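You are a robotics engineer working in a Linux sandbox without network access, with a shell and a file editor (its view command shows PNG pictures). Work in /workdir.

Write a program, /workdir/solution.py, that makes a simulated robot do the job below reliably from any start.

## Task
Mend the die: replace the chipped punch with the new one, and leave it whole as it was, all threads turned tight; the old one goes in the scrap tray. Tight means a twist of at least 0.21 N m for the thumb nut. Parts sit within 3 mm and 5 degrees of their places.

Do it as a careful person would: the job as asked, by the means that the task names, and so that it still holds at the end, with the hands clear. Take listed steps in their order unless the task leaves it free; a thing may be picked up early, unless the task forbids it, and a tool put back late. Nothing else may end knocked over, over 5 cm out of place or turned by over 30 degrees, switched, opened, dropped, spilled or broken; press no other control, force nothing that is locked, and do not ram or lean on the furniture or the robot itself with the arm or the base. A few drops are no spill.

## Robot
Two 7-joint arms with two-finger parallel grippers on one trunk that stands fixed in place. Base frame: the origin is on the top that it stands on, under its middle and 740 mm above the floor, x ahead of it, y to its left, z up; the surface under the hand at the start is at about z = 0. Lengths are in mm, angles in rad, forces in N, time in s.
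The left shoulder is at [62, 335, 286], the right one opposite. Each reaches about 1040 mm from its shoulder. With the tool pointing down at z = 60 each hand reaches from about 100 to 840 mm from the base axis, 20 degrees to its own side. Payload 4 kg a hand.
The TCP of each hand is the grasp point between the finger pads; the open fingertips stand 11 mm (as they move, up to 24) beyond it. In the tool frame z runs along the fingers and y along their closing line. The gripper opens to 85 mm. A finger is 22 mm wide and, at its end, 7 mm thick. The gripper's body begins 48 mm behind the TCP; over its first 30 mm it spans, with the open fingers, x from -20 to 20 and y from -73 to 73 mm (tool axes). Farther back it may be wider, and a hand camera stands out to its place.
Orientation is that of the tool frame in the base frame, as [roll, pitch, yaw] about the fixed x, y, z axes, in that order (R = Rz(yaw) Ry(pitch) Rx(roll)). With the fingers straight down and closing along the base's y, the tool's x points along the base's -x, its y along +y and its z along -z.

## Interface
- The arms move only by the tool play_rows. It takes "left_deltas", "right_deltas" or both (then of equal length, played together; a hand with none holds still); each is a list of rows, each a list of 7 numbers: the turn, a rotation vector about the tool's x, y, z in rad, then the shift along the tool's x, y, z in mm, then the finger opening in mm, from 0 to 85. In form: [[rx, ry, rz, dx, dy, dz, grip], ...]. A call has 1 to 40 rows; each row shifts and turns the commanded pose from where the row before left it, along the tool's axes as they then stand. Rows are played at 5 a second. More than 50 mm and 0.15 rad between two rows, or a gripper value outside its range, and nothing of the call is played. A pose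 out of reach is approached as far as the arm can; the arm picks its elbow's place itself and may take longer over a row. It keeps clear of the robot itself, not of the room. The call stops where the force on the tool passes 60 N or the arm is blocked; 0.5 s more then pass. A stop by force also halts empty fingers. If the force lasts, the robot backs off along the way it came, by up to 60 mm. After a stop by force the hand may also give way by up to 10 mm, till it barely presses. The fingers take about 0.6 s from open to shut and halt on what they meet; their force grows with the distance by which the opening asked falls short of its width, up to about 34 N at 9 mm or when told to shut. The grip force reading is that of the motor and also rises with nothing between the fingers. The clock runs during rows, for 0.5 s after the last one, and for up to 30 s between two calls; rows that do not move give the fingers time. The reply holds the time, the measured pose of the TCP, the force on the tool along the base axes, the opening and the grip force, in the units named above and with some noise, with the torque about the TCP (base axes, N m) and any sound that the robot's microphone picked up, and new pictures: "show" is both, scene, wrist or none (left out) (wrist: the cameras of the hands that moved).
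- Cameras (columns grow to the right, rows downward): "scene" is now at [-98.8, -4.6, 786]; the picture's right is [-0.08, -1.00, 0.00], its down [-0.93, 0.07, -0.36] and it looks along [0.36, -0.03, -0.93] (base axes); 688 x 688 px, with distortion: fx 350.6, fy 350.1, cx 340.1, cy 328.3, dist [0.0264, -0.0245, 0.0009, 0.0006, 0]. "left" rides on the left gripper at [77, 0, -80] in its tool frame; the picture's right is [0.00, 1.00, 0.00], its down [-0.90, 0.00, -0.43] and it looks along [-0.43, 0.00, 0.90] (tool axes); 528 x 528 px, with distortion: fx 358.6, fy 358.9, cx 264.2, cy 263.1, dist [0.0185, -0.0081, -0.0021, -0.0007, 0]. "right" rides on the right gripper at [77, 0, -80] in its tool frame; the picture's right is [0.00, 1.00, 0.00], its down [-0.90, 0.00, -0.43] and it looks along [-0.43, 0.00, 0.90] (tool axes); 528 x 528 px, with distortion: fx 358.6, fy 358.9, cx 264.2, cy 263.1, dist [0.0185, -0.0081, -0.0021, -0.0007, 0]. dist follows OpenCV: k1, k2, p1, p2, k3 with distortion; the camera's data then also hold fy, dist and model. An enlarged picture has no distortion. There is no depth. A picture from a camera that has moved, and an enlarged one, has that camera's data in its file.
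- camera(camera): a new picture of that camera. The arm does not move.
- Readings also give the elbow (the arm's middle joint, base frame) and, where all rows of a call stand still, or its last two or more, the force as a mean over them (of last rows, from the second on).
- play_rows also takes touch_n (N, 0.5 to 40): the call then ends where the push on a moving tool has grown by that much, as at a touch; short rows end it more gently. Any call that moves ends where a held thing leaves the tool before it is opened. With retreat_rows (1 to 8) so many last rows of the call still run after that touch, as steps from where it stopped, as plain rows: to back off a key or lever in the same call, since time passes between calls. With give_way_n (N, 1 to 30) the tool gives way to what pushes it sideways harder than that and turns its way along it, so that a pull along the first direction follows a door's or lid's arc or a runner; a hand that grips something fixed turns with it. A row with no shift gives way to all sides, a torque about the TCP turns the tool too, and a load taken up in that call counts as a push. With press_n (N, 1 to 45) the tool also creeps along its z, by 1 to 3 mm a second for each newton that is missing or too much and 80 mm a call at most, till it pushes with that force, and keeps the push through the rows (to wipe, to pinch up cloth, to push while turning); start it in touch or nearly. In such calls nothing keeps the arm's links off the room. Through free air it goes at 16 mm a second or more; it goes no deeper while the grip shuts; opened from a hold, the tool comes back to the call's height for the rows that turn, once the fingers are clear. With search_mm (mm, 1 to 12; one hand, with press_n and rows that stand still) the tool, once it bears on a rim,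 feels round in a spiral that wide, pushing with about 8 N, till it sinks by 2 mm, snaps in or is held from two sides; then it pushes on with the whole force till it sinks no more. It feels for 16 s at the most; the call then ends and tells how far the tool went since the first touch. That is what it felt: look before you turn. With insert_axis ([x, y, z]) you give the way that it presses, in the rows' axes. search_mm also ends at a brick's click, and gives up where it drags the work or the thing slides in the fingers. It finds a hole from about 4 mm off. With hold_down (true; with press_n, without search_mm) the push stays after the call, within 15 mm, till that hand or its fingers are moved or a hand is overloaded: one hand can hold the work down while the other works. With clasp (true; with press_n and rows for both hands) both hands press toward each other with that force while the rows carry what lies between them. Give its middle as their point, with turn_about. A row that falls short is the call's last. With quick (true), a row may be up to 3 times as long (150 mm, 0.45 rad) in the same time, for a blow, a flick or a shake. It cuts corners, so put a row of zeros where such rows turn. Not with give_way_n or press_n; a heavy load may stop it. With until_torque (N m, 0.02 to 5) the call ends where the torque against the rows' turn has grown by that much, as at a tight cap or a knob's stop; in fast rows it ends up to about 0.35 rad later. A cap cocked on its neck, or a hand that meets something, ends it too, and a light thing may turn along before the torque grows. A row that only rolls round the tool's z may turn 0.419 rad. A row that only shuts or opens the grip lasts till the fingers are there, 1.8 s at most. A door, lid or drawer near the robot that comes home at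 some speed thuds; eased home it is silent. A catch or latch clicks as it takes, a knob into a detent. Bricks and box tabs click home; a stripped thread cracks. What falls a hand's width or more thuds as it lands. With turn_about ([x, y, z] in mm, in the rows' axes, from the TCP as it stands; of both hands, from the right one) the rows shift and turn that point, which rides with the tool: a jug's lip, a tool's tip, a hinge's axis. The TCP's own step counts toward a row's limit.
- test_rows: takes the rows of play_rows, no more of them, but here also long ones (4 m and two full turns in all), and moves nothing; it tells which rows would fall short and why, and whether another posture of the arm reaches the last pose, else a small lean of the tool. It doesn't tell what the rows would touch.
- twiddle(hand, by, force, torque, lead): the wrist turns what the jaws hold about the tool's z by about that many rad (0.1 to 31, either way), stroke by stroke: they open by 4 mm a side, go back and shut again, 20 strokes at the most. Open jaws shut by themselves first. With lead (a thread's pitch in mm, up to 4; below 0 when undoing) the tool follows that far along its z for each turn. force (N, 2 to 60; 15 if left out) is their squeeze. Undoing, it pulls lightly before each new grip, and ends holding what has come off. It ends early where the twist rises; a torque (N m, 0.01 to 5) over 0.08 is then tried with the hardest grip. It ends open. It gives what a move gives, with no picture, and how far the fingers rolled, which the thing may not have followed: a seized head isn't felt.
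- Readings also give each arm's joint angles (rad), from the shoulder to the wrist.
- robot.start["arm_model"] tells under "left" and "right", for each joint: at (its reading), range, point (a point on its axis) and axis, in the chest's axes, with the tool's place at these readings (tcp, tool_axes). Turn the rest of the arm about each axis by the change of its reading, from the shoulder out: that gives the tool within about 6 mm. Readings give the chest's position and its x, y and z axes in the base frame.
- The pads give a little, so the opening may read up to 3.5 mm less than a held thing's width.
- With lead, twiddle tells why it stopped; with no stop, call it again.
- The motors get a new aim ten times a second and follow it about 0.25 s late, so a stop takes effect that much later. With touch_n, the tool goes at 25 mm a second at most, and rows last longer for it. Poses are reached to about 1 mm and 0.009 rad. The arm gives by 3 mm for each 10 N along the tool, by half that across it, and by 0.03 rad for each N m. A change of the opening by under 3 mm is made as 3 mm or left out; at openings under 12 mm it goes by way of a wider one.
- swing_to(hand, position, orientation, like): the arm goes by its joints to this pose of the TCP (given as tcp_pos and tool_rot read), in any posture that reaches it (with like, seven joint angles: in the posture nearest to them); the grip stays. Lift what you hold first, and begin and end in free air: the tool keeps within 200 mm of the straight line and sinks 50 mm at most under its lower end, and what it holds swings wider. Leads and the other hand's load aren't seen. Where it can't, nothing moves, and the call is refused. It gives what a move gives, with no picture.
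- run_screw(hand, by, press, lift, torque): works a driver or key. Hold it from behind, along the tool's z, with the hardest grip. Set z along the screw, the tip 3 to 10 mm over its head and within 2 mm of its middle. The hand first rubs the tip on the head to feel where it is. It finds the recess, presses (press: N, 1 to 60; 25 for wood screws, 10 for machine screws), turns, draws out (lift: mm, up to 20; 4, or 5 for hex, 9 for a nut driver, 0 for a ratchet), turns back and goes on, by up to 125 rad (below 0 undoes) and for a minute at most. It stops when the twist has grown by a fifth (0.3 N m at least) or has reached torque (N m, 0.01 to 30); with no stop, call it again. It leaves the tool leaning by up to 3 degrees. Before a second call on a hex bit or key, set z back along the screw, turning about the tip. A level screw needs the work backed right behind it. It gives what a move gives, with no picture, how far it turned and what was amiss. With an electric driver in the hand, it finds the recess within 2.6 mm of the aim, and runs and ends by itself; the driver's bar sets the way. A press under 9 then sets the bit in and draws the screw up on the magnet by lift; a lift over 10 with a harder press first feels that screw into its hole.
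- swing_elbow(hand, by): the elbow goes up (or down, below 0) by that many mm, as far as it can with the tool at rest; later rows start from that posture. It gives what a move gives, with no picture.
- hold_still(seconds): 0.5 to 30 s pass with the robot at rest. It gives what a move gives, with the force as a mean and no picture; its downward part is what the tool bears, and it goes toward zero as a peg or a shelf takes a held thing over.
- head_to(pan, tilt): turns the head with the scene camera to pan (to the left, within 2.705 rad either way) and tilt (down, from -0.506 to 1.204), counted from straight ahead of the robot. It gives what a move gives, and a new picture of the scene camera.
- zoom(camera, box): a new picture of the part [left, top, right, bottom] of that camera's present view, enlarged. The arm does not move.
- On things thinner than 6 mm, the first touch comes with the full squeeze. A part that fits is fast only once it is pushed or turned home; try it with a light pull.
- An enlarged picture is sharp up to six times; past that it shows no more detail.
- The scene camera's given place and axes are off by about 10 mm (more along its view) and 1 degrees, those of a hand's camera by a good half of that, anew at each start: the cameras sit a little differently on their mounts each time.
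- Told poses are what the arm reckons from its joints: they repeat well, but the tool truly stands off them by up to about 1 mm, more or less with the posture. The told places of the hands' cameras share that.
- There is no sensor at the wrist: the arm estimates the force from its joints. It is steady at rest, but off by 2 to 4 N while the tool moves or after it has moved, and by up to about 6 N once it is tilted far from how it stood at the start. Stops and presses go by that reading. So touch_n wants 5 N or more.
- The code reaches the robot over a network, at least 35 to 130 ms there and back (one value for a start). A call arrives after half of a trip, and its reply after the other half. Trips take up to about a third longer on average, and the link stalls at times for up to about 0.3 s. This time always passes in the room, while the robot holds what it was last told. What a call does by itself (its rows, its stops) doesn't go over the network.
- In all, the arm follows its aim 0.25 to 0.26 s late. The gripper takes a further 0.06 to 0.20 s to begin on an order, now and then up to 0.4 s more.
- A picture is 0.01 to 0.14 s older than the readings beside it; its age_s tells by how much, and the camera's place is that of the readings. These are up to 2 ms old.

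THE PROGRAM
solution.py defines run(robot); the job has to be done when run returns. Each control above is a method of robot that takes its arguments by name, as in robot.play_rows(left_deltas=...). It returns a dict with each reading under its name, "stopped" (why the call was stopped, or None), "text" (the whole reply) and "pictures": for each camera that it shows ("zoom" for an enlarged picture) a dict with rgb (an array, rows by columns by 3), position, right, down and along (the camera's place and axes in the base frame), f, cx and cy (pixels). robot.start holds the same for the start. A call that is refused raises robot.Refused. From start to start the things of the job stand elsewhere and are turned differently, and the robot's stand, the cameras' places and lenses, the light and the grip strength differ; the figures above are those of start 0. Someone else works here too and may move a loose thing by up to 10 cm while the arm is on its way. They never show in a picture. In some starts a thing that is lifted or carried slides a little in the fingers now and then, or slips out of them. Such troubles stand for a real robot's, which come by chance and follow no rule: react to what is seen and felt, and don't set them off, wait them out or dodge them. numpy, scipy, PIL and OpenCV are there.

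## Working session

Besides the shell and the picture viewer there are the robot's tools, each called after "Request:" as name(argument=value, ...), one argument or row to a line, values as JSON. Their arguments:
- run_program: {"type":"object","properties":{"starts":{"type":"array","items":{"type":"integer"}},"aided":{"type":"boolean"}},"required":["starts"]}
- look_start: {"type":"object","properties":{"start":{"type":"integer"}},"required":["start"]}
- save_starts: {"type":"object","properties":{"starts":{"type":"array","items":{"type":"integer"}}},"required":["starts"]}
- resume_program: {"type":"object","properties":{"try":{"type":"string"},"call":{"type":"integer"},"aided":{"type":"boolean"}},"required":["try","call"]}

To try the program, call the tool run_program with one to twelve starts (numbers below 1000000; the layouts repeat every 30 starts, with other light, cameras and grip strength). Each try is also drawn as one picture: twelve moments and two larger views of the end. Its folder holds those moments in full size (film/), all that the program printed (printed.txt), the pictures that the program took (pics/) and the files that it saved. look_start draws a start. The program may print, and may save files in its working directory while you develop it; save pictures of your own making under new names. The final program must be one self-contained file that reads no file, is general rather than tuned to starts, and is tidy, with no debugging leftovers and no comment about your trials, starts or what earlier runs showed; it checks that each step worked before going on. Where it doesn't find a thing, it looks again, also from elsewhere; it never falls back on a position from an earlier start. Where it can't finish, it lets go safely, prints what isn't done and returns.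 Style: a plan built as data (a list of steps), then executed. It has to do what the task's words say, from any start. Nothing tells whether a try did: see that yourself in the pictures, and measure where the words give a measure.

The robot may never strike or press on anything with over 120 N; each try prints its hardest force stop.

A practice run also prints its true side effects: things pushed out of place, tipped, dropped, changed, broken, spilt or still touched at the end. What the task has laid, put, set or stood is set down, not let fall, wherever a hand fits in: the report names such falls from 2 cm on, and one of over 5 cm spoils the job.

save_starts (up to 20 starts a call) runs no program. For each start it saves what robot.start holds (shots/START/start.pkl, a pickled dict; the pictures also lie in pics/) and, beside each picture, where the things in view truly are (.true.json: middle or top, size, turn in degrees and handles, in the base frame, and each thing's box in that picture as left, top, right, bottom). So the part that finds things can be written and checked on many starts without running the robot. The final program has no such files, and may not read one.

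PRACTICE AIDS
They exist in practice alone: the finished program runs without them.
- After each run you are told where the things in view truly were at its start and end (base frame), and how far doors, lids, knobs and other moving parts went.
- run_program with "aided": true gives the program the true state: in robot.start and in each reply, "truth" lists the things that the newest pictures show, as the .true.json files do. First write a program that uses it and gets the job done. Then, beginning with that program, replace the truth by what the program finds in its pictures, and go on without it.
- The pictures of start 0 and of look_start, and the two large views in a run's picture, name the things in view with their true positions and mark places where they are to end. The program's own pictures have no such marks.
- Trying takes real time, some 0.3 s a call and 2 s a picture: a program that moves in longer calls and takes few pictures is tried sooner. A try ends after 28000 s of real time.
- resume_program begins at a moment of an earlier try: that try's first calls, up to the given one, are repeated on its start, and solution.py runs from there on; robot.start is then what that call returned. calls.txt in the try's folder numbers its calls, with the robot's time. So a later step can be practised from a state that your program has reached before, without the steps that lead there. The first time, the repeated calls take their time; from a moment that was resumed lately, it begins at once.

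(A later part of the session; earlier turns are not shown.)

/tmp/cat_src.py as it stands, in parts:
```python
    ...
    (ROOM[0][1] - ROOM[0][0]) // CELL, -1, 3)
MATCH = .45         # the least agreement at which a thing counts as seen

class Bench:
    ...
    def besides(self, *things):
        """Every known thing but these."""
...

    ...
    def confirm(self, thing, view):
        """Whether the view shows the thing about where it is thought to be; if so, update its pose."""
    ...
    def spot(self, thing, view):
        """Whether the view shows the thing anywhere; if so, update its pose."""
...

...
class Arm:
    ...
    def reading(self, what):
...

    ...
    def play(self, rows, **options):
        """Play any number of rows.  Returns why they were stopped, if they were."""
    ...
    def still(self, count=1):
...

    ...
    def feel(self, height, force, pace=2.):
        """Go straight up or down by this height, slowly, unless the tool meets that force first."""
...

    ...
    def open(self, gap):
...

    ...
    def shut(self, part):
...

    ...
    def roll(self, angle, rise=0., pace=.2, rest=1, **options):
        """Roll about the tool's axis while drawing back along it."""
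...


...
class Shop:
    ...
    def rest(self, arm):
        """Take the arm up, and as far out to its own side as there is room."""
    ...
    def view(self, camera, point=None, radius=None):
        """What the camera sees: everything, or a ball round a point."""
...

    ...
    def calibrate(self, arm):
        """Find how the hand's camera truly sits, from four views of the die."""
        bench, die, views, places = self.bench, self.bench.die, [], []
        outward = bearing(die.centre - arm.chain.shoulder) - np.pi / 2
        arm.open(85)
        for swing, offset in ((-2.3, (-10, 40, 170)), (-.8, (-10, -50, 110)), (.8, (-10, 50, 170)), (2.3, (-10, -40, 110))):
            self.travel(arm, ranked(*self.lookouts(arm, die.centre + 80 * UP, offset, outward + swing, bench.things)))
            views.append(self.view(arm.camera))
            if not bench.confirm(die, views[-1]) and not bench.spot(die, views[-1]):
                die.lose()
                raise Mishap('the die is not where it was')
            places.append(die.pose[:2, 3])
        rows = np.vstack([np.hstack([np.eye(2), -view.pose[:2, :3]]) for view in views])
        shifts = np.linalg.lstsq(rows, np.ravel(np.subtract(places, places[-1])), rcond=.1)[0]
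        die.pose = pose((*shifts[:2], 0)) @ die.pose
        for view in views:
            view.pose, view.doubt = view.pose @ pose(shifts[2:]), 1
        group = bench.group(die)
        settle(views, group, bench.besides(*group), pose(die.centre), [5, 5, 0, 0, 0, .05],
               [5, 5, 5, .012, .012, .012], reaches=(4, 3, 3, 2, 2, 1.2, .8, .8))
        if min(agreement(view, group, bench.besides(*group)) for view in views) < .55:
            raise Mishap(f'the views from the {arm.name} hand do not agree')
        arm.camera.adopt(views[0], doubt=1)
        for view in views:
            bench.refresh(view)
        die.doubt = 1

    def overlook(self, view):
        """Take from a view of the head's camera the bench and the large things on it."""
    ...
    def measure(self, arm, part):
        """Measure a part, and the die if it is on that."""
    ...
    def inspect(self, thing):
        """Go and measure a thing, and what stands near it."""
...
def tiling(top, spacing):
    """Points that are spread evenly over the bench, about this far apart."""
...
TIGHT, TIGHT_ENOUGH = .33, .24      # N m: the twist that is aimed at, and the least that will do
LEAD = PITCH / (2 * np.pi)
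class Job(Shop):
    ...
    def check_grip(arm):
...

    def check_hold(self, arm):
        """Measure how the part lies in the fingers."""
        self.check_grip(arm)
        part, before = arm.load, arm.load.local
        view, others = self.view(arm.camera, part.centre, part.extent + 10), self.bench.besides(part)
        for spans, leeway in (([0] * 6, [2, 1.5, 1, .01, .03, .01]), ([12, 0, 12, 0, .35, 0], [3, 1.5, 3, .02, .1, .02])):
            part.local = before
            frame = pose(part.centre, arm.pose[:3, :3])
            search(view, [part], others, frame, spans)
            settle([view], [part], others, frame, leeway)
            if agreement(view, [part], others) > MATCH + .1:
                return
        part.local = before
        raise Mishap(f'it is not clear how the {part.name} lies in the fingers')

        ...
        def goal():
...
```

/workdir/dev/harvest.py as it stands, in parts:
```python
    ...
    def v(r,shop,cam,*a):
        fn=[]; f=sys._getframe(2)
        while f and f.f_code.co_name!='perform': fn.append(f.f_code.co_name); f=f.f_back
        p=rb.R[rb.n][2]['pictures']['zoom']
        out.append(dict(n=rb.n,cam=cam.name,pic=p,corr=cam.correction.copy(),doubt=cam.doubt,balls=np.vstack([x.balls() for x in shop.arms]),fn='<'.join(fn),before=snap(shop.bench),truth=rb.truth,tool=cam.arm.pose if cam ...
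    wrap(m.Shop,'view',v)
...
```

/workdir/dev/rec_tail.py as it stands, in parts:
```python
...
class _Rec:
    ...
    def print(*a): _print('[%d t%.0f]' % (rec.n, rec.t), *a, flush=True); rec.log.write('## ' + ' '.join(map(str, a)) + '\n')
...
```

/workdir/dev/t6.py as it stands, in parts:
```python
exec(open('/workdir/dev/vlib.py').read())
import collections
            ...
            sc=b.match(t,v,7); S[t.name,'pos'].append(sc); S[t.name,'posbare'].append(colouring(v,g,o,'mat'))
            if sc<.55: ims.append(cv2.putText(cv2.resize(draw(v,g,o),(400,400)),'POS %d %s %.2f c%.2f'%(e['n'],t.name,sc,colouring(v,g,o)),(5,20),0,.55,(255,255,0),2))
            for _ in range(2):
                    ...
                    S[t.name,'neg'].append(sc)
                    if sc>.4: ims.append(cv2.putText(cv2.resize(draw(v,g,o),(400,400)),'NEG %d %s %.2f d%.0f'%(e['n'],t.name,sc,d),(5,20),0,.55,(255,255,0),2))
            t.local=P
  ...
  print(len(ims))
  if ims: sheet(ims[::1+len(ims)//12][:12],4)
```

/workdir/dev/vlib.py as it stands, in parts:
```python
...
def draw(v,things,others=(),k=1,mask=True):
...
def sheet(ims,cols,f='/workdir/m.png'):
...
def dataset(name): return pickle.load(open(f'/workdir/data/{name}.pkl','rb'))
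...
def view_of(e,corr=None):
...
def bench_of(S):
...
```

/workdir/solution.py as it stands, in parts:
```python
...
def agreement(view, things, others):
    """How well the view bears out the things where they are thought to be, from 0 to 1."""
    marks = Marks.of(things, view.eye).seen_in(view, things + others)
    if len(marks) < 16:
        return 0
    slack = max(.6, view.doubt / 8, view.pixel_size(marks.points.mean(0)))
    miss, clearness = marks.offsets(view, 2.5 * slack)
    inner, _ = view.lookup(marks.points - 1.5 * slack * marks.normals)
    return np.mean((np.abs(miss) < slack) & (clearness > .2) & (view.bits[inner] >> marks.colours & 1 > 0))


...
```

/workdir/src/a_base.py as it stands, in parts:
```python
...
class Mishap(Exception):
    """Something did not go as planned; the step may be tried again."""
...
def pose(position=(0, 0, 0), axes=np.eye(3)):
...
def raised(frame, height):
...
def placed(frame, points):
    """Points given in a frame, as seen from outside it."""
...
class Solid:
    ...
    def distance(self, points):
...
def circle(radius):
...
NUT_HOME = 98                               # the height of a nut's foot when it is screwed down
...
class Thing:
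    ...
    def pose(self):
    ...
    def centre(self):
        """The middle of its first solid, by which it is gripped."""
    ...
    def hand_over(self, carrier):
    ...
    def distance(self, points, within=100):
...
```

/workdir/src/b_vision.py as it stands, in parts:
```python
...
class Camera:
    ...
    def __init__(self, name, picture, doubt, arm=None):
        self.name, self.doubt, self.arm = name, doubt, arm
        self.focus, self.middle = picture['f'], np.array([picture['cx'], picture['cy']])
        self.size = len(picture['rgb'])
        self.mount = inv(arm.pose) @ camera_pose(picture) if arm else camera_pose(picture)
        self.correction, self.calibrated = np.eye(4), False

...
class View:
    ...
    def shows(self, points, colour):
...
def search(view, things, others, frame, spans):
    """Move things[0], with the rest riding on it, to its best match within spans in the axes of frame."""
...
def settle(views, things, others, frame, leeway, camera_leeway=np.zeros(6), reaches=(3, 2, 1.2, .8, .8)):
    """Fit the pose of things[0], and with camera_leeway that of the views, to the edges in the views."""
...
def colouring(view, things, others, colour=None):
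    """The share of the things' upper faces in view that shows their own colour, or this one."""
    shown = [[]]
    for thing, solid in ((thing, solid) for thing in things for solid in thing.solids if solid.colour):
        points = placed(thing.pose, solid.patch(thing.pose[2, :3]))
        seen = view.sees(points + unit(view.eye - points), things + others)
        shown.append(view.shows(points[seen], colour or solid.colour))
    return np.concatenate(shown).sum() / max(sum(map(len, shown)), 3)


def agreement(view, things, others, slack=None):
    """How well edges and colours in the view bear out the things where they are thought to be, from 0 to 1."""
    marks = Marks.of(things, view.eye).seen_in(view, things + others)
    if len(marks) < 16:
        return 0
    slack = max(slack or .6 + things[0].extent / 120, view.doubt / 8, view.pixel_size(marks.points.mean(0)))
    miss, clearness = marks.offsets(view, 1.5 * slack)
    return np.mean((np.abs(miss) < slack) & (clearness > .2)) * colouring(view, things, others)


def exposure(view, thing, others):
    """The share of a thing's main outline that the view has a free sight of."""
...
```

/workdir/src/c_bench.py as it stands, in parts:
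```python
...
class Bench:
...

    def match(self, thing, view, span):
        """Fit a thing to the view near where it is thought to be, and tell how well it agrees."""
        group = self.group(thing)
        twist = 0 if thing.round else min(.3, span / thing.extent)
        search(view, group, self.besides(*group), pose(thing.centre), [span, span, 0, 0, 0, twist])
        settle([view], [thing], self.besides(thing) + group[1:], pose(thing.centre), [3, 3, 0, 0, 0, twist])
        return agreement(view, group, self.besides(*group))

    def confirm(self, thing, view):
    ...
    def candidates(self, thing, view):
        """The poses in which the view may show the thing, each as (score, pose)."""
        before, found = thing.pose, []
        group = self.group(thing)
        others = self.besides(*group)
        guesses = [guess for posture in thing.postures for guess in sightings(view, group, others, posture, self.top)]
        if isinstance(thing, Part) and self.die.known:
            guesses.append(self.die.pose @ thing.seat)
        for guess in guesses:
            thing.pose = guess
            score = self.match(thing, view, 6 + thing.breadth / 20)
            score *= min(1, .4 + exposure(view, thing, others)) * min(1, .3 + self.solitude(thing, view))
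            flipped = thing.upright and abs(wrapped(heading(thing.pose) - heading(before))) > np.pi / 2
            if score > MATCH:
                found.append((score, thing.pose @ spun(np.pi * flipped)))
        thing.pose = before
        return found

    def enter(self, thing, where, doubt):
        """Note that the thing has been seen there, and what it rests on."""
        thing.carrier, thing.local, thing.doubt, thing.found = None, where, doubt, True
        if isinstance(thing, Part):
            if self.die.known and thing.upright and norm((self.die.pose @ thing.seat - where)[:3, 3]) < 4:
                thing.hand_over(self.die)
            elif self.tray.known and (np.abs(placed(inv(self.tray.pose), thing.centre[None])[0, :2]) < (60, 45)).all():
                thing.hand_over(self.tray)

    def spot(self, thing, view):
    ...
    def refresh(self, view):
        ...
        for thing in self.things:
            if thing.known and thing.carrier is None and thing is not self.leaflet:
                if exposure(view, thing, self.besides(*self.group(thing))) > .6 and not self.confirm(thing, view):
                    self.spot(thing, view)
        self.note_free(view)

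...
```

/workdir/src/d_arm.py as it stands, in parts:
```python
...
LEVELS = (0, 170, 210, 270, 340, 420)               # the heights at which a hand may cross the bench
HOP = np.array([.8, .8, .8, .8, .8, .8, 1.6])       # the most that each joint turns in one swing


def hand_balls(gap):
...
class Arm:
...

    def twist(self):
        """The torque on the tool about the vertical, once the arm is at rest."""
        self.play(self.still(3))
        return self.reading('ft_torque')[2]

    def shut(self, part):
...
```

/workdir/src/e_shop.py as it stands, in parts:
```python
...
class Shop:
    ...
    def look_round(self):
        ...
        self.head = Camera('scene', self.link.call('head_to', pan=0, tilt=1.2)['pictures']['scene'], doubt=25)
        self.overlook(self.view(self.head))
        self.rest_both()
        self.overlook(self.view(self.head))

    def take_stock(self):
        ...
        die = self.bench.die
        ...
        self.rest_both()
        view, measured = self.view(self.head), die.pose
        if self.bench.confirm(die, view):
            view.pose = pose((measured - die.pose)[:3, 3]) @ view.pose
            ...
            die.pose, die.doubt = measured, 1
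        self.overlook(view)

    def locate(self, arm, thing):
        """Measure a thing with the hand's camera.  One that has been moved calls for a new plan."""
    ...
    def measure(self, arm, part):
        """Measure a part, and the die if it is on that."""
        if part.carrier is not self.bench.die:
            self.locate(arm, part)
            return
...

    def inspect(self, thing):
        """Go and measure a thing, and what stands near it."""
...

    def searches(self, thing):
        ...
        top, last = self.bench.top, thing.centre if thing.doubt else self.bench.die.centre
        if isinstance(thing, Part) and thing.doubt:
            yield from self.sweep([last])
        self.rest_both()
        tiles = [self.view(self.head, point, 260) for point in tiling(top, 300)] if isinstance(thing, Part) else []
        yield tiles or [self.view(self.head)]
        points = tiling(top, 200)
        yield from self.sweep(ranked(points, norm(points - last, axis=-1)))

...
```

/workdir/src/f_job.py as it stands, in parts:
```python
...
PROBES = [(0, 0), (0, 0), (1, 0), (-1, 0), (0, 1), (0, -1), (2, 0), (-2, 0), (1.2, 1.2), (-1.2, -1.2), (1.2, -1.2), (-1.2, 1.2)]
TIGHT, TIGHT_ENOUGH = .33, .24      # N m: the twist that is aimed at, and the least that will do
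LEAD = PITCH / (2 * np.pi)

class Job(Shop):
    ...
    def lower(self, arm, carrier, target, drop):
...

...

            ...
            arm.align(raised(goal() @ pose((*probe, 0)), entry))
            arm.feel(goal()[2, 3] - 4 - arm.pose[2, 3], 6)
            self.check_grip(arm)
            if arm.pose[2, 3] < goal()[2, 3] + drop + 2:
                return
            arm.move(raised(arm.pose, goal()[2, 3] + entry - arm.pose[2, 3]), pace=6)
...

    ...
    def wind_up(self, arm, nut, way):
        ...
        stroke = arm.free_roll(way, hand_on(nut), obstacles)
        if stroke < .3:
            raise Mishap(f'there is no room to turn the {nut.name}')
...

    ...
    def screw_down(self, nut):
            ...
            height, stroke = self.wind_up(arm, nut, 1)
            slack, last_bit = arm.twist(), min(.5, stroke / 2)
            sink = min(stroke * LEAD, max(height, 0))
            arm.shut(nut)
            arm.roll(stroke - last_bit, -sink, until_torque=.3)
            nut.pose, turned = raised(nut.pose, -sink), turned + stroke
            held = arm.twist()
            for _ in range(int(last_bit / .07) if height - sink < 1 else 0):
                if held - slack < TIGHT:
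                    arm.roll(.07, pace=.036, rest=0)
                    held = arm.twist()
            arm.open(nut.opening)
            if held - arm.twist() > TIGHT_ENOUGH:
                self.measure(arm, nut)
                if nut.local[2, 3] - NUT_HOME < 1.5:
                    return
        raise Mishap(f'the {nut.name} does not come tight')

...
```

```bash
cd /workdir; cat dev/vlib.py | head -70; cat dev/rec_tail.py; ls runs/012_start0
```

```text
import sys,pickle,time,json,glob,linecache,numpy as np,cv2
src=''.join(open(f).read() for f in sorted(glob.glob('/workdir/src/[a-z]_*.py')))
open('/tmp/cat_src.py','w').write(src)
exec(compile(src,'/tmp/cat_src.py','exec'))
np.set_printoptions(precision=2,suppress=True,linewidth=200)
def undist(p):
    if 'dist' not in p: return p
    K=np.array([[p['f'],0,p['cx']],[0,p['fy'],p['cy']],[0,0,1]]); K2=K.copy(); K2[1,1]=p['f']
    q={k:v for k,v in p.items() if k not in('dist','fy')}; q['rgb']=cv2.undistort(p['rgb'],K,np.array(p['dist']),None,K2); return q
def start_of(s): return pickle.load(open(f'/workdir/shots/{s%30}/start.pkl','rb'))
def truth_of(s):
    T={}
    for c in('scene','left','right'):
        for t in json.load(open(f'/workdir/shots/{s%30}/pics/000_{c}.true.json'))['things']: T.setdefault(t['name'],t)
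    return T
def draw(v,things,others=(),k=1,mask=True):
    im=np.ascontiguousarray(cv2.resize(v.rgb,None,fx=k,fy=k,interpolation=cv2.INTER_CUBIC).clip(0,255).astype(np.uint8))
    if mask:
        c=cv2.resize(v.clear.astype(np.uint8),None,fx=k,fy=k,interpolation=cv2.INTER_NEAREST)
        im[cv2.morphologyEx(c,cv2.MORPH_GRADIENT,np.ones((2,2)))>0]=(0,255,255)
    things=list(things)
    if things:
      m=Marks.of(things,v.eye).seen_in(v,things+list(others))
      if len(m):
        miss,cl=m.offsets(v,1.5); sl=max(.6,v.pixel_size(m.points.mean(0)))
        for p,e,c in zip(v.project(m.points),miss,cl):
            cv2.circle(im,tuple(np.int32(((p+.5)*k-.5)*16)),16,(255,0,255) if abs(e)<sl and c>.2 else (255,255,255),-1,cv2.LINE_AA,4)
    return im
def sheet(ims,cols,f='/workdir/m.png'):
    while len(ims)%cols: ims=ims+[0*ims[0]]
    cv2.imwrite(f,np.vstack([np.hstack(ims[i:i+cols]) for i in range(0,len(ims),cols)])[...,::-1])
def flat(x,y,yaw=0,z=0): return pose((x,y,z),turn(yaw*UP))
def show(T): return '%7.2f %7.2f %6.2f yaw %7.2f tilt %.2f'%(*T[:3,3],np.degrees(heading(T)-np.pi/2),np.degrees(np.arccos(min(1,T[2,2]))))
def dataset(name): return pickle.load(open(f'/workdir/data/{name}.pkl','rb'))
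class _Cam: pass
def view_of(e,corr=None):
    c=_Cam(); c.doubt=e['doubt']; c.correction=e['corr'] if corr is None else corr
    return View({**e['pic'],'rgb':np.ascontiguousarray(cv2.imread('/workdir/'+e['pic']['file'])[...,::-1])},c,e['balls'])
def bench_of(S):
    b=Bench(S['columns'])
    for t in b.things:
        s=S['things'][t.name]; t.carrier=None; t.local=s['pose'].copy(); t.found=s['known']; t.doubt=s['doubt']
    for t in b.things:
        c=S['things'][t.name]['carrier']
        if c in('left','right'):
            h=_Cam(); h.known=True; h.pose=np.eye(4); h.name=c; t.hand_over(h)
        elif c: t.hand_over(b[c]); t.found=True
    if S['top']: b.top=Thing('mat',(Solid(*S['top'][:2],-400,400),),S['top'][2])
    return b


# ---- DEV RECORDER
import pickle as _pk, time as _time, traceback as _tb, sys as _sys
class _Rec:
    def __init__(s, robot):
        s.r, s.Refused, s.start = robot, robot.Refused, robot.start
        s.f = open('rec.pkl', 'wb'); s.log = open('log.txt', 'w'); s.n = 0; s.t = 0; s.t0 = _time.time()
        s.dump('start', {}, robot.start)
    def dump(s, name, k, r):
        if isinstance(r, dict):
            r = dict(r); r['pictures'] = {c: {**p, 'rgb': (p['rgb'].shape, int(p['rgb'].sum()))} for c, p in r.get('pictures', {}).items()}
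        _pk.dump((name, k, r), s.f); s.f.flush()
    def __getattr__(s, name):
        def call(**k):
            s.n += 1; fr = _sys._getframe(2); st = []
            while fr and fr.f_code.co_name != 'perform': st.append(fr.f_code.co_name); fr = fr.f_back
            try: r = getattr(s.r, name)(**k)
            except s.Refused as e:
                s.dump(name, k, str(e)); s.log.write('%d %s REFUSED %s\n' % (s.n, name, e)); raise
            s.dump(name, k, r); s.t = r.get('t', s.t)
            h = k.get('hand') or next((x[:-7] for x in k if x.endswith('_deltas')), None); x = ''
            if h and h + '_tcp_pos' in r:
                x = '%s %s rot %s F %s tz %s gap %s gf %s' % (h[0], *(np.round(r[h + '_' + w], 2).tolist() for w in ('tcp_pos', 'tool_rot', 'contact_force')), r[h + '_ft_torque'][2], r[h + '_finger_gap'], r[h + '_grip_force'])
            if name == 'test_rows': x = r['text'][:150]
            if name == 'zoom': x = '%s %s' % (k['camera'], k['box'])
            snd = ' '.join(l for l in r['text'].splitlines() if 'sound' in l or 'heard' in l)
            s.log.write('%d t%.1f R%.0f %s [%s] %s %s %s\n' % (s.n, s.t, _time.time() - s.t0, name, '<'.join(st[:4]), x, r['stopped'] or '', snd)); s.log.flush()
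            return r
        return call
_run, _print = run, print
def run(robot):
    global print
    rec = _Rec(robot)
    def print(*a): _print('[%d t%.0f]' % (rec.n, rec.t), *a, flush=True); rec.log.write('## ' + ' '.join(map(str, a)) + '\n')
    _run(rec)
calls.txt
film
film.png
log.txt
pics
printed.txt
rec.pkl
solution.py
```

```bash
cd /workdir; cp -r src old/src_v2; python3 - <<'E'
import re
def sub(f,a,b,n=1):
    s=open(f).read(); assert s.count(a)==n,(f,a,s.count(a)); open(f,'w').write(s.replace(a,b))
V,B,A,S,J=['src/'+x+'.py' for x in('b_vision','c_bench','d_arm','e_shop','f_job')]
sub(V,'''    """How well edges and colours in the view bear out the things where they are thought to be, from 0 to 1."""
''','''    """How well the view bears out the things where they are thought to be, from 0 to 1.

    Edges are judged for each direction in the picture by itself, and the worst one counts.
    """
''')
sub(V,'''    return np.mean((np.abs(miss) < slack) & (clearness > .2)) * colouring(view, things, others)
''','''    weights = (marks.normals @ view.pose[:3, :3] @ circle(0)[:10].T) ** 4
    shares = ((np.abs(miss) < slack) & (clearness > .2)) @ weights / np.maximum(weights.sum(0), 2)
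    return shares.min() * colouring(view, things, others)
''')
sub(B,'''    def match(self, thing, view, span):
        """Fit a thing to the view near where it is thought to be, and tell how well it agrees."""
        group = self.group(thing)
        twist = 0 if thing.round else min(.3, span / thing.extent)
        search(view, group, self.besides(*group), pose(thing.centre), [span, span, 0, 0, 0, twist])
        settle([view], [thing], self.besides(thing) + group[1:], pose(thing.centre), [3, 3, 0, 0, 0, twist])
        return agreement(view, group, self.besides(*group))
''','''    def seated(self, thing):
        """Whether it is a part that is thought to be in its place on the die."""
        if not (isinstance(thing, Part) and thing.upright and self.die.known):
            return False
        return (np.abs((thing.pose - self.die.pose @ thing.seat)[:3, 3]) < (4, 4, 12)).all()

    def match(self, thing, view, span):
        """Fit a thing to the view near where it is thought to be, and tell how well it agrees."""
        group, twist = self.group(thing), 0 if thing.round else min(.3, span / thing.extent)
        spans, leeway = [span, span, 0, 0, 0, twist], [3, 3, 0, 0, 0, twist]
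        if self.seated(thing):
            thing.pose, spans, leeway = self.die.pose @ thing.seat, np.zeros(6), [1, 1, .9, 0, 0, .02]
            if thing in self.nuts:
                spans, leeway = [0, 0, 11, 0, 0, 0], [.3, .3, 3, 0, 0, 0]
        search(view, group, self.besides(*group), pose(thing.centre), spans)
        settle([view], [thing], self.besides(thing) + group[1:], pose(thing.centre), leeway)
        return agreement(view, group, self.besides(*group))
''')
sub(B,'''            if score > MATCH:
''','''            if score > MATCH and min(other.distance(thing.centre[None])[0] for other in others) > -5:
''')
sub(B,'''        if isinstance(thing, Part):
            if self.die.known and thing.upright and norm((self.die.pose @ thing.seat - where)[:3, 3]) < 4:
                thing.hand_over(self.die)
            elif self.tray.known and (np.abs(placed(inv(self.tray.pose), thing.centre[None])[0, :2]) < (60, 45)).all():
                thing.hand_over(self.tray)
''','''        in_tray = (np.abs(placed(inv(self.tray.pose), thing.centre[None])[0, :2]) < (60, 45)).all()
        if self.seated(thing):
            thing.hand_over(self.die)
        elif isinstance(thing, Part) and self.tray.known and in_tray:
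            thing.hand_over(self.tray)
''')
sub(B,'''                if exposure(view, thing, self.besides(*self.group(thing))) > .6 and not self.confirm(thing, view):
                    self.spot(thing, view)
''','''                group = self.group(thing)
                others = self.besides(*group)
                if exposure(view, thing, others) > .6 and not self.confirm(thing, view):
                    if colouring(view, group, others, 'mat') > .2:
                        self.spot(thing, view)
''')
s=open(S).read(); i=s.index('        if part.carrier is not self.bench.die:\n'); j=s.index('    def inspect(')
open(S,'w').write(s[:i]+'''        if part.carrier is self.bench.die:
            self.locate(arm, part.carrier)
        self.locate(arm, part)

'''+s[j:])
sub(S,'''        view, measured = self.view(self.head), die.pose
''','''        view, measured = self.view(self.head, die.centre, die.extent + 30), die.pose
''')
sub(S,'''        self.overlook(view)

    def locate''','''        self.overlook(self.view(self.head))

    def locate''')
sub(S,'''        if isinstance(thing, Part) and thing.doubt:
''','''        if thing.doubt:
''')
sub(S,'''        tiles = [self.view(self.head, point, 260) for point in tiling(top, 300)] if isinstance(thing, Part) else []
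        yield tiles or [self.view(self.head)]
''','''        yield [self.view(self.head, point, 260) for point in tiling(top, 300)]
''')
sub(J,'''            arm.feel(goal()[2, 3] - 4 - arm.pose[2, 3], 6)
            self.check_grip(arm)
            if arm.pose[2, 3] < goal()[2, 3] + drop + 2:
''','''            touched = arm.feel(goal()[2, 3] - 8 - arm.pose[2, 3], 6)
            self.check_grip(arm)
            if touched and arm.pose[2, 3] < goal()[2, 3] + drop + 2:
''')
s=open(J).read(); i=s.index('            slack, last_bit = arm.twist()'); j=s.index("        raise Mishap(f'the {nut.name} does not come tight')")
open(J,'w').write(s[:i]+'''            sink = min(stroke * LEAD, max(height, 0))
            nearly_home = height - sink < 1.5
            arm.shut(nut)
            arm.roll(max(stroke - 2 * TRIAL, .1), -sink, pace=.1 if nearly_home else .2, until_torque=.35)
            nut.pose, turned = raised(nut.pose, -sink), turned + stroke
            held = arm.resistance() if nearly_home else 0
            arm.open(nut.opening)
            if nearly_home and held - arm.resistance() > TIGHT:
                self.measure(arm, nut)
                if nut.local[2, 3] - NUT_HOME < 2:
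                    return
'''+s[j:])
sub(J,'''TIGHT, TIGHT_ENOUGH = .33, .24      # N m: the twist that is aimed at, and the least that will do
''','''TIGHT = .25         # N m: the least twist that a nut has to be felt to hold
''')
sub(J,"if stroke < .3:","if stroke < 2.4 * TRIAL:")
sub(A,'''    def twist(self):
        """The torque on the tool about the vertical, once the arm is at rest."""
        self.play(self.still(3))
        return self.reading('ft_torque')[2]
''','''    def resistance(self):
        """The torque against a short roll, with the friction of the arm's own joints in it."""
        torques = []
        for _ in range(4):
            self.roll(TRIAL / 4, pace=TRIAL / 7, rest=0)
            torques.append(self.reading('ft_torque')[2])
        return np.mean(torques[1:])
''')
sub(A,'''# the most that each joint turns in one swing
''','''# the most that each joint turns in one swing
TRIAL = .28                                         # the roll over which a twist is felt
''')
E
export OMP_NUM_THREADS=1 OPENBLAS_NUM_THREADS=1; time python3 dev/t6.py 1 012_start0 012_start1 012_start4
```

```text
('backing plate', 'neg') 13 [0.   0.   0.02 0.4  0.46]
('backing plate', 'pos') 7 [0.87 0.89 0.97 1.   1.  ]
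('backing plate', 'posbare') 7 [0. 0. 0. 0. 0.]
('die', 'neg') 564 [0.   0.   0.12 0.38 0.75]
('die', 'pos') 286 [0.   0.67 0.95 1.   1.  ]
('die', 'posbare') 286 [0.   0.   0.   0.03 0.11]
('first nut', 'neg') 227 [0.   0.   0.   0.13 0.63]
('first nut', 'pos') 118 [0.58 0.95 1.   1.   1.  ]
('first nut', 'posbare') 118 [0. 0. 0. 0. 0.]
('new punch', 'neg') 40 [0.   0.   0.   0.05 0.08]
('new punch', 'pos') 21 [0.45 0.65 0.79 0.98 1.  ]
('new punch', 'posbare') 21 [0. 0. 0. 0. 0.]
('scrap tray', 'neg') 41 [0.01 0.03 0.12 0.46 0.57]
('scrap tray', 'pos') 22 [0.61 0.63 0.85 0.97 1.  ]
('scrap tray', 'posbare') 22 [0. 0. 0. 0. 0.]
('second nut', 'neg') 176 [0.   0.   0.   0.14 0.38]
('second nut', 'pos') 96 [0.49 0.86 1.   1.   1.  ]
('second nut', 'posbare') 96 [0.   0.   0.   0.   0.33]
('shank plate', 'neg') 28 [0.   0.   0.03 0.32 0.52]
('shank plate', 'pos') 14 [0.75 0.79 0.92 1.   1.  ]
('shank plate', 'posbare') 14 [0. 0. 0. 0. 0.]
46
real	1m38.865s
user	1m35.047s
sys	0m0.914s
```

```bash
cd /workdir; export OMP_NUM_THREADS=1 OPENBLAS_NUM_THREADS=1; sed -i 's/if sc<.55:/if sc<.62:/; s/if sc>.4:/if sc>.52:/; s/sheet(ims\[::1+len(ims)\/\/12\]\[:12\],4)/sheet(ims[::1+len(ims)\/\/21][:20],5)/' dev/t6.py; python3 dev/t6.py 1 012_start0 012_start1 012_start4 | tail -1
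```

```text
29
```

View /workdir/m.png

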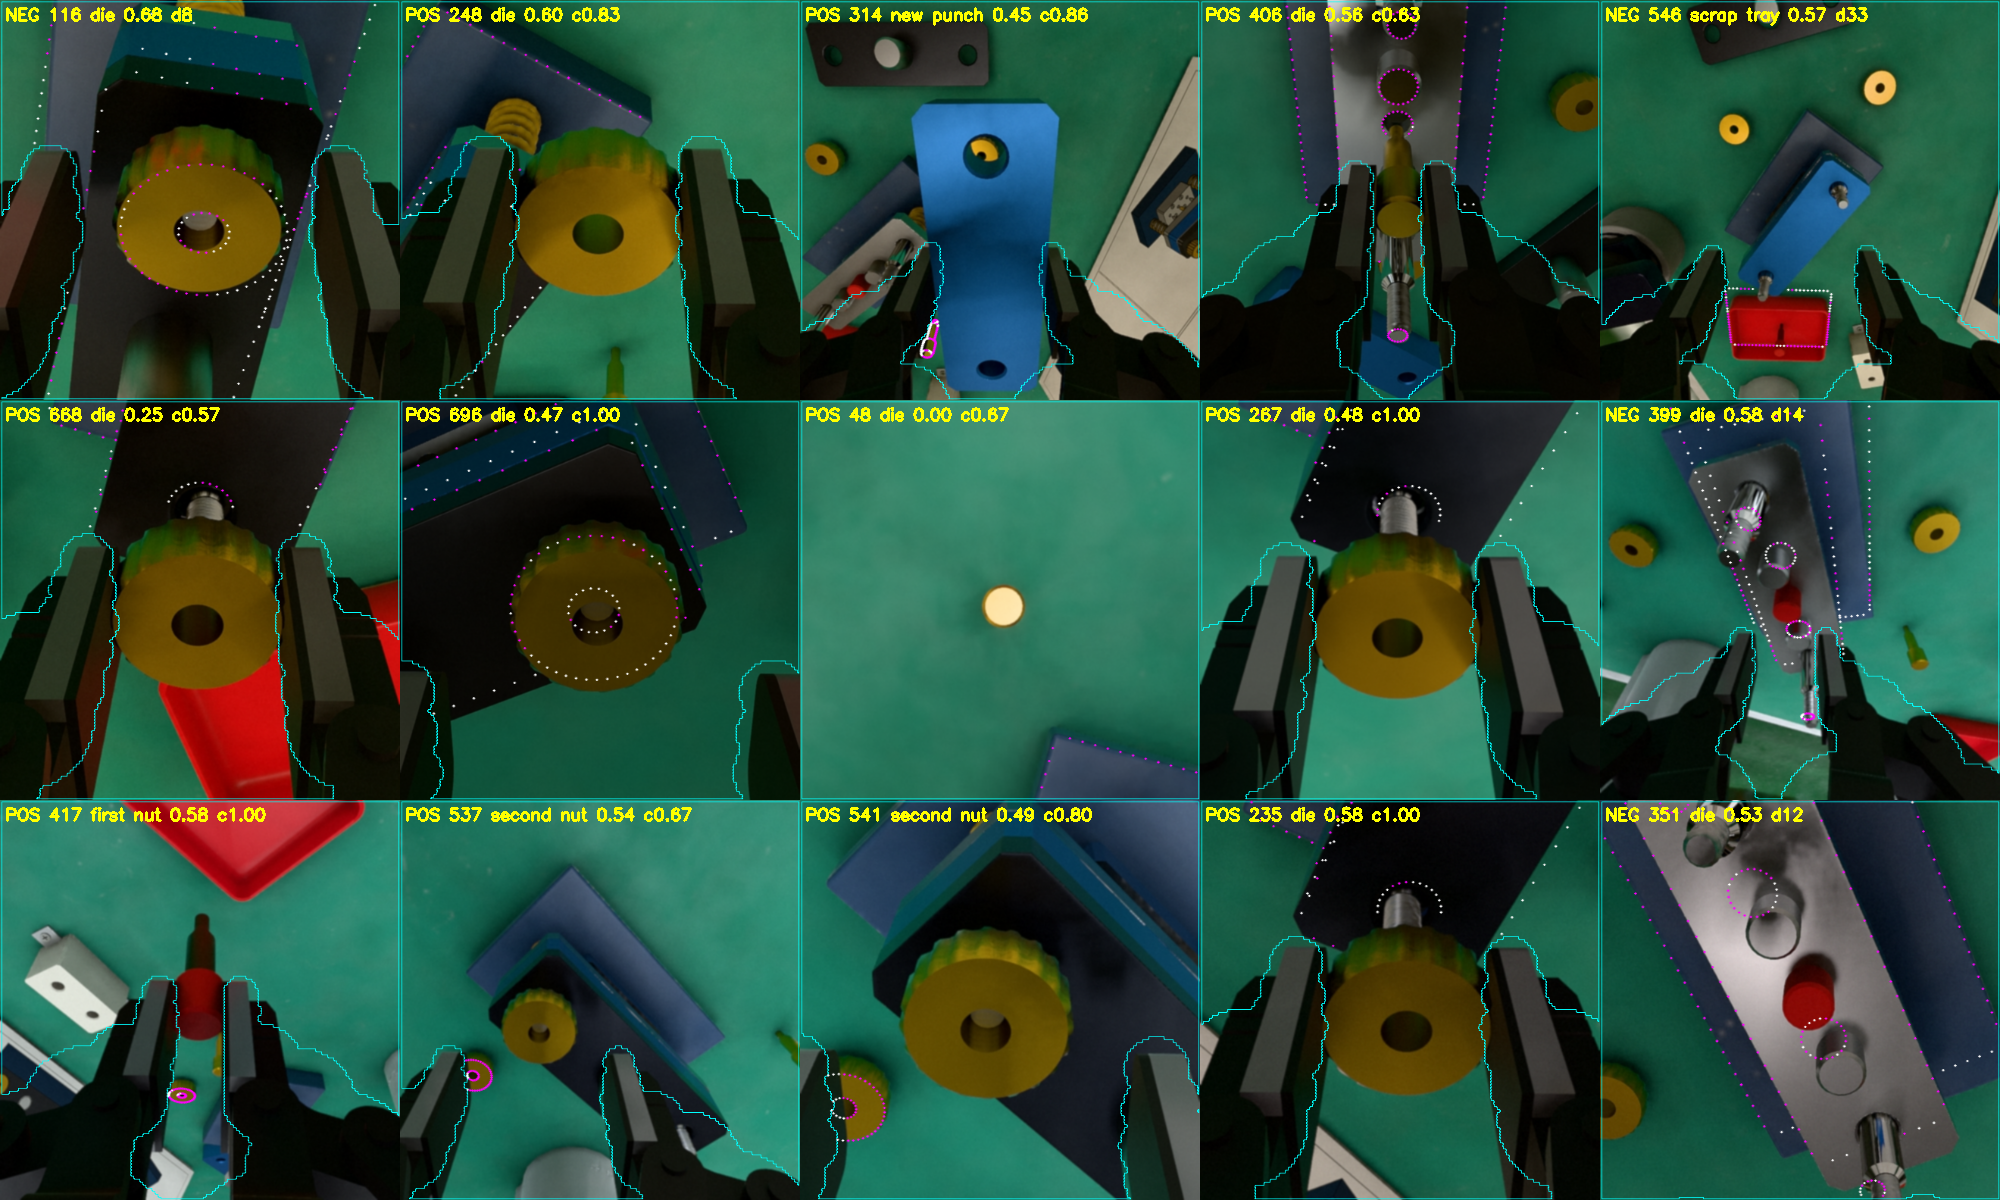

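```bash
cd /workdir; export OMP_NUM_THREADS=1 OPENBLAS_NUM_THREADS=1
cat > dev/ed.py <<'E'
def sub(f,a,b,n=1):
    s=open(f).read(); assert s.count(a)==n,(f,a,s.count(a)); open(f,'w').write(s.replace(a,b))
def cut(f,a,b,new):
    s=open(f).read(); assert s.count(a)==1,(a,s.count(a)); i=s.index(a); j=s.index(b,i); open(f,'w').write(s[:i]+new+s[j:])
Z,V,B,A,S,J=['/workdir/src/'+x+'.py' for x in('a_base','b_vision','c_bench','d_arm','e_shop','f_job')]
E
python3 - <<'E'
exec(open('/workdir/dev/ed.py').read())
sub(V,'''        shown.append(view.shows(points[seen], colour or solid.colour))
''','''        own = 'other' if solid.colour == 'steel' else solid.colour      # steel mirrors whatever is over it
        shown.append(view.shows(points[seen], colour or own))
''')
sub(B,'MATCH = .45 ','MATCH = .55 ')
sub(J,'> MATCH + .1:','> MATCH:')
sub(S,'for view in views) < .55:','for view in views) < MATCH:')
sub('/workdir/dev/harvest.py',"fn=[]; f=sys._getframe(2)\n","fn=[]; f=sys._getframe(2); who=f.f_locals.get('thing',f.f_locals.get('part',f.f_locals.get('die')))\n")
sub('/workdir/dev/harvest.py',"dict(n=rb.n,","dict(n=rb.n,who=who and who.name,")
E
(python3 dev/harvest.py runs/012_start0 & python3 dev/harvest.py runs/012_start1 runs/012_start4; wait)
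cat > dev/t7.py <<'E'
exec(open('/workdir/dev/vlib.py').read())
import collections
S=collections.defaultdict(list); ims=[]
for run in sys.argv[2:]:
    for e in dataset(run):
        fn=e['fn'].split('<')[0]
        if e['cam']=='scene' or not e['who'] or fn not in('locate','measure','check_hold','calibrate'): continue
        b=bench_of(e['before']); v=view_of(e); t=b[e['who']]; P=t.pose.copy(); g=b.group(t); o=b.besides(*g)
        if fn=='check_hold':
            before=t.local
            for spans,leeway in(([0]*6,[2,1.5,1,.01,.03,.01]),([12,0,12,0,.35,0],[3,1.5,3,.02,.1,.02])):
                t.local=before; fr=pose(t.centre,e['tool'][:3,:3]); search(v,[t],o,fr,spans); settle([v],[t],o,fr,leeway); sc=agreement(v,[t],o)
                if sc>MATCH: break
        else: sc=b.match(t,v,6+max(v.doubt,t.doubt))
        S[fn,t.name].append(sc)
        if sc<float(sys.argv[1]): ims.append(cv2.putText(cv2.resize(draw(v,g,o),(400,400)),'%s %d %s %.2f c%.2f'%(run[-2:],e['n'],t.name,sc,colouring(v,g,o)),(5,20),0,.55,(255,255,0),2))
for k,x in sorted(S.items()): print(k,len(x),np.percentile(x,[0,10,50,100]))
print(len(ims))
if ims: sheet(ims[::1+len(ims)//21][:20],5)
E
python3 dev/t7.py .68 012_start0 012_start1 012_start4
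```

```text
runs/012_start0 243
Still running in the background as job /tmp/bash_jobs.1000/dae5eab00a30 (pid 3579).
```

```bash
cat /tmp/bash_jobs.1000/dae5eab00a30/stdout /tmp/bash_jobs.1000/dae5eab00a30/stderr
```

```text
runs/012_start0 243
runs/012_start1 310
runs/012_start4 95
('calibrate', 'die') 24 [0.49 0.63 0.87 1.  ]
('check_hold', 'backing plate') 15 [0.62 0.73 0.89 1.  ]
('check_hold', 'chipped punch') 9 [0.46 0.65 0.78 0.82]
('check_hold', 'first nut') 18 [0.92 0.93 1.   1.  ]
('check_hold', 'new punch') 3 [0.87 0.87 0.88 0.9 ]
('check_hold', 'second nut') 15 [0.94 0.95 1.   1.  ]
('check_hold', 'shank plate') 26 [0.78 0.86 0.92 1.  ]
('locate', 'backing plate') 7 [0.86 0.9  0.97 1.  ]
('locate', 'chipped punch') 3 [0.91 0.91 0.92 0.93]
('locate', 'die') 146 [0.03 0.82 0.95 1.  ]
('locate', 'first nut') 7 [1. 1. 1. 1.]
('locate', 'new punch') 5 [0.51 0.64 0.91 0.94]
('locate', 'scrap tray') 3 [0.95 0.95 0.96 0.97]
('locate', 'second nut') 5 [1. 1. 1. 1.]
('locate', 'shank plate') 10 [0.81 0.84 0.96 1.  ]
('measure', 'backing plate') 8 [0.97 0.98 0.99 1.  ]
('measure', 'chipped punch') 6 [0.84 0.84 0.91 1.  ]
('measure', 'first nut') 40 [0.71 0.95 1.   1.  ]
('measure', 'new punch') 1 [0.85 0.85 0.85 0.85]
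('measure', 'second nut') 42 [0.73 0.96 1.   1.  ]
('measure', 'shank plate') 8 [0.67 0.73 0.91 0.97]
18
```

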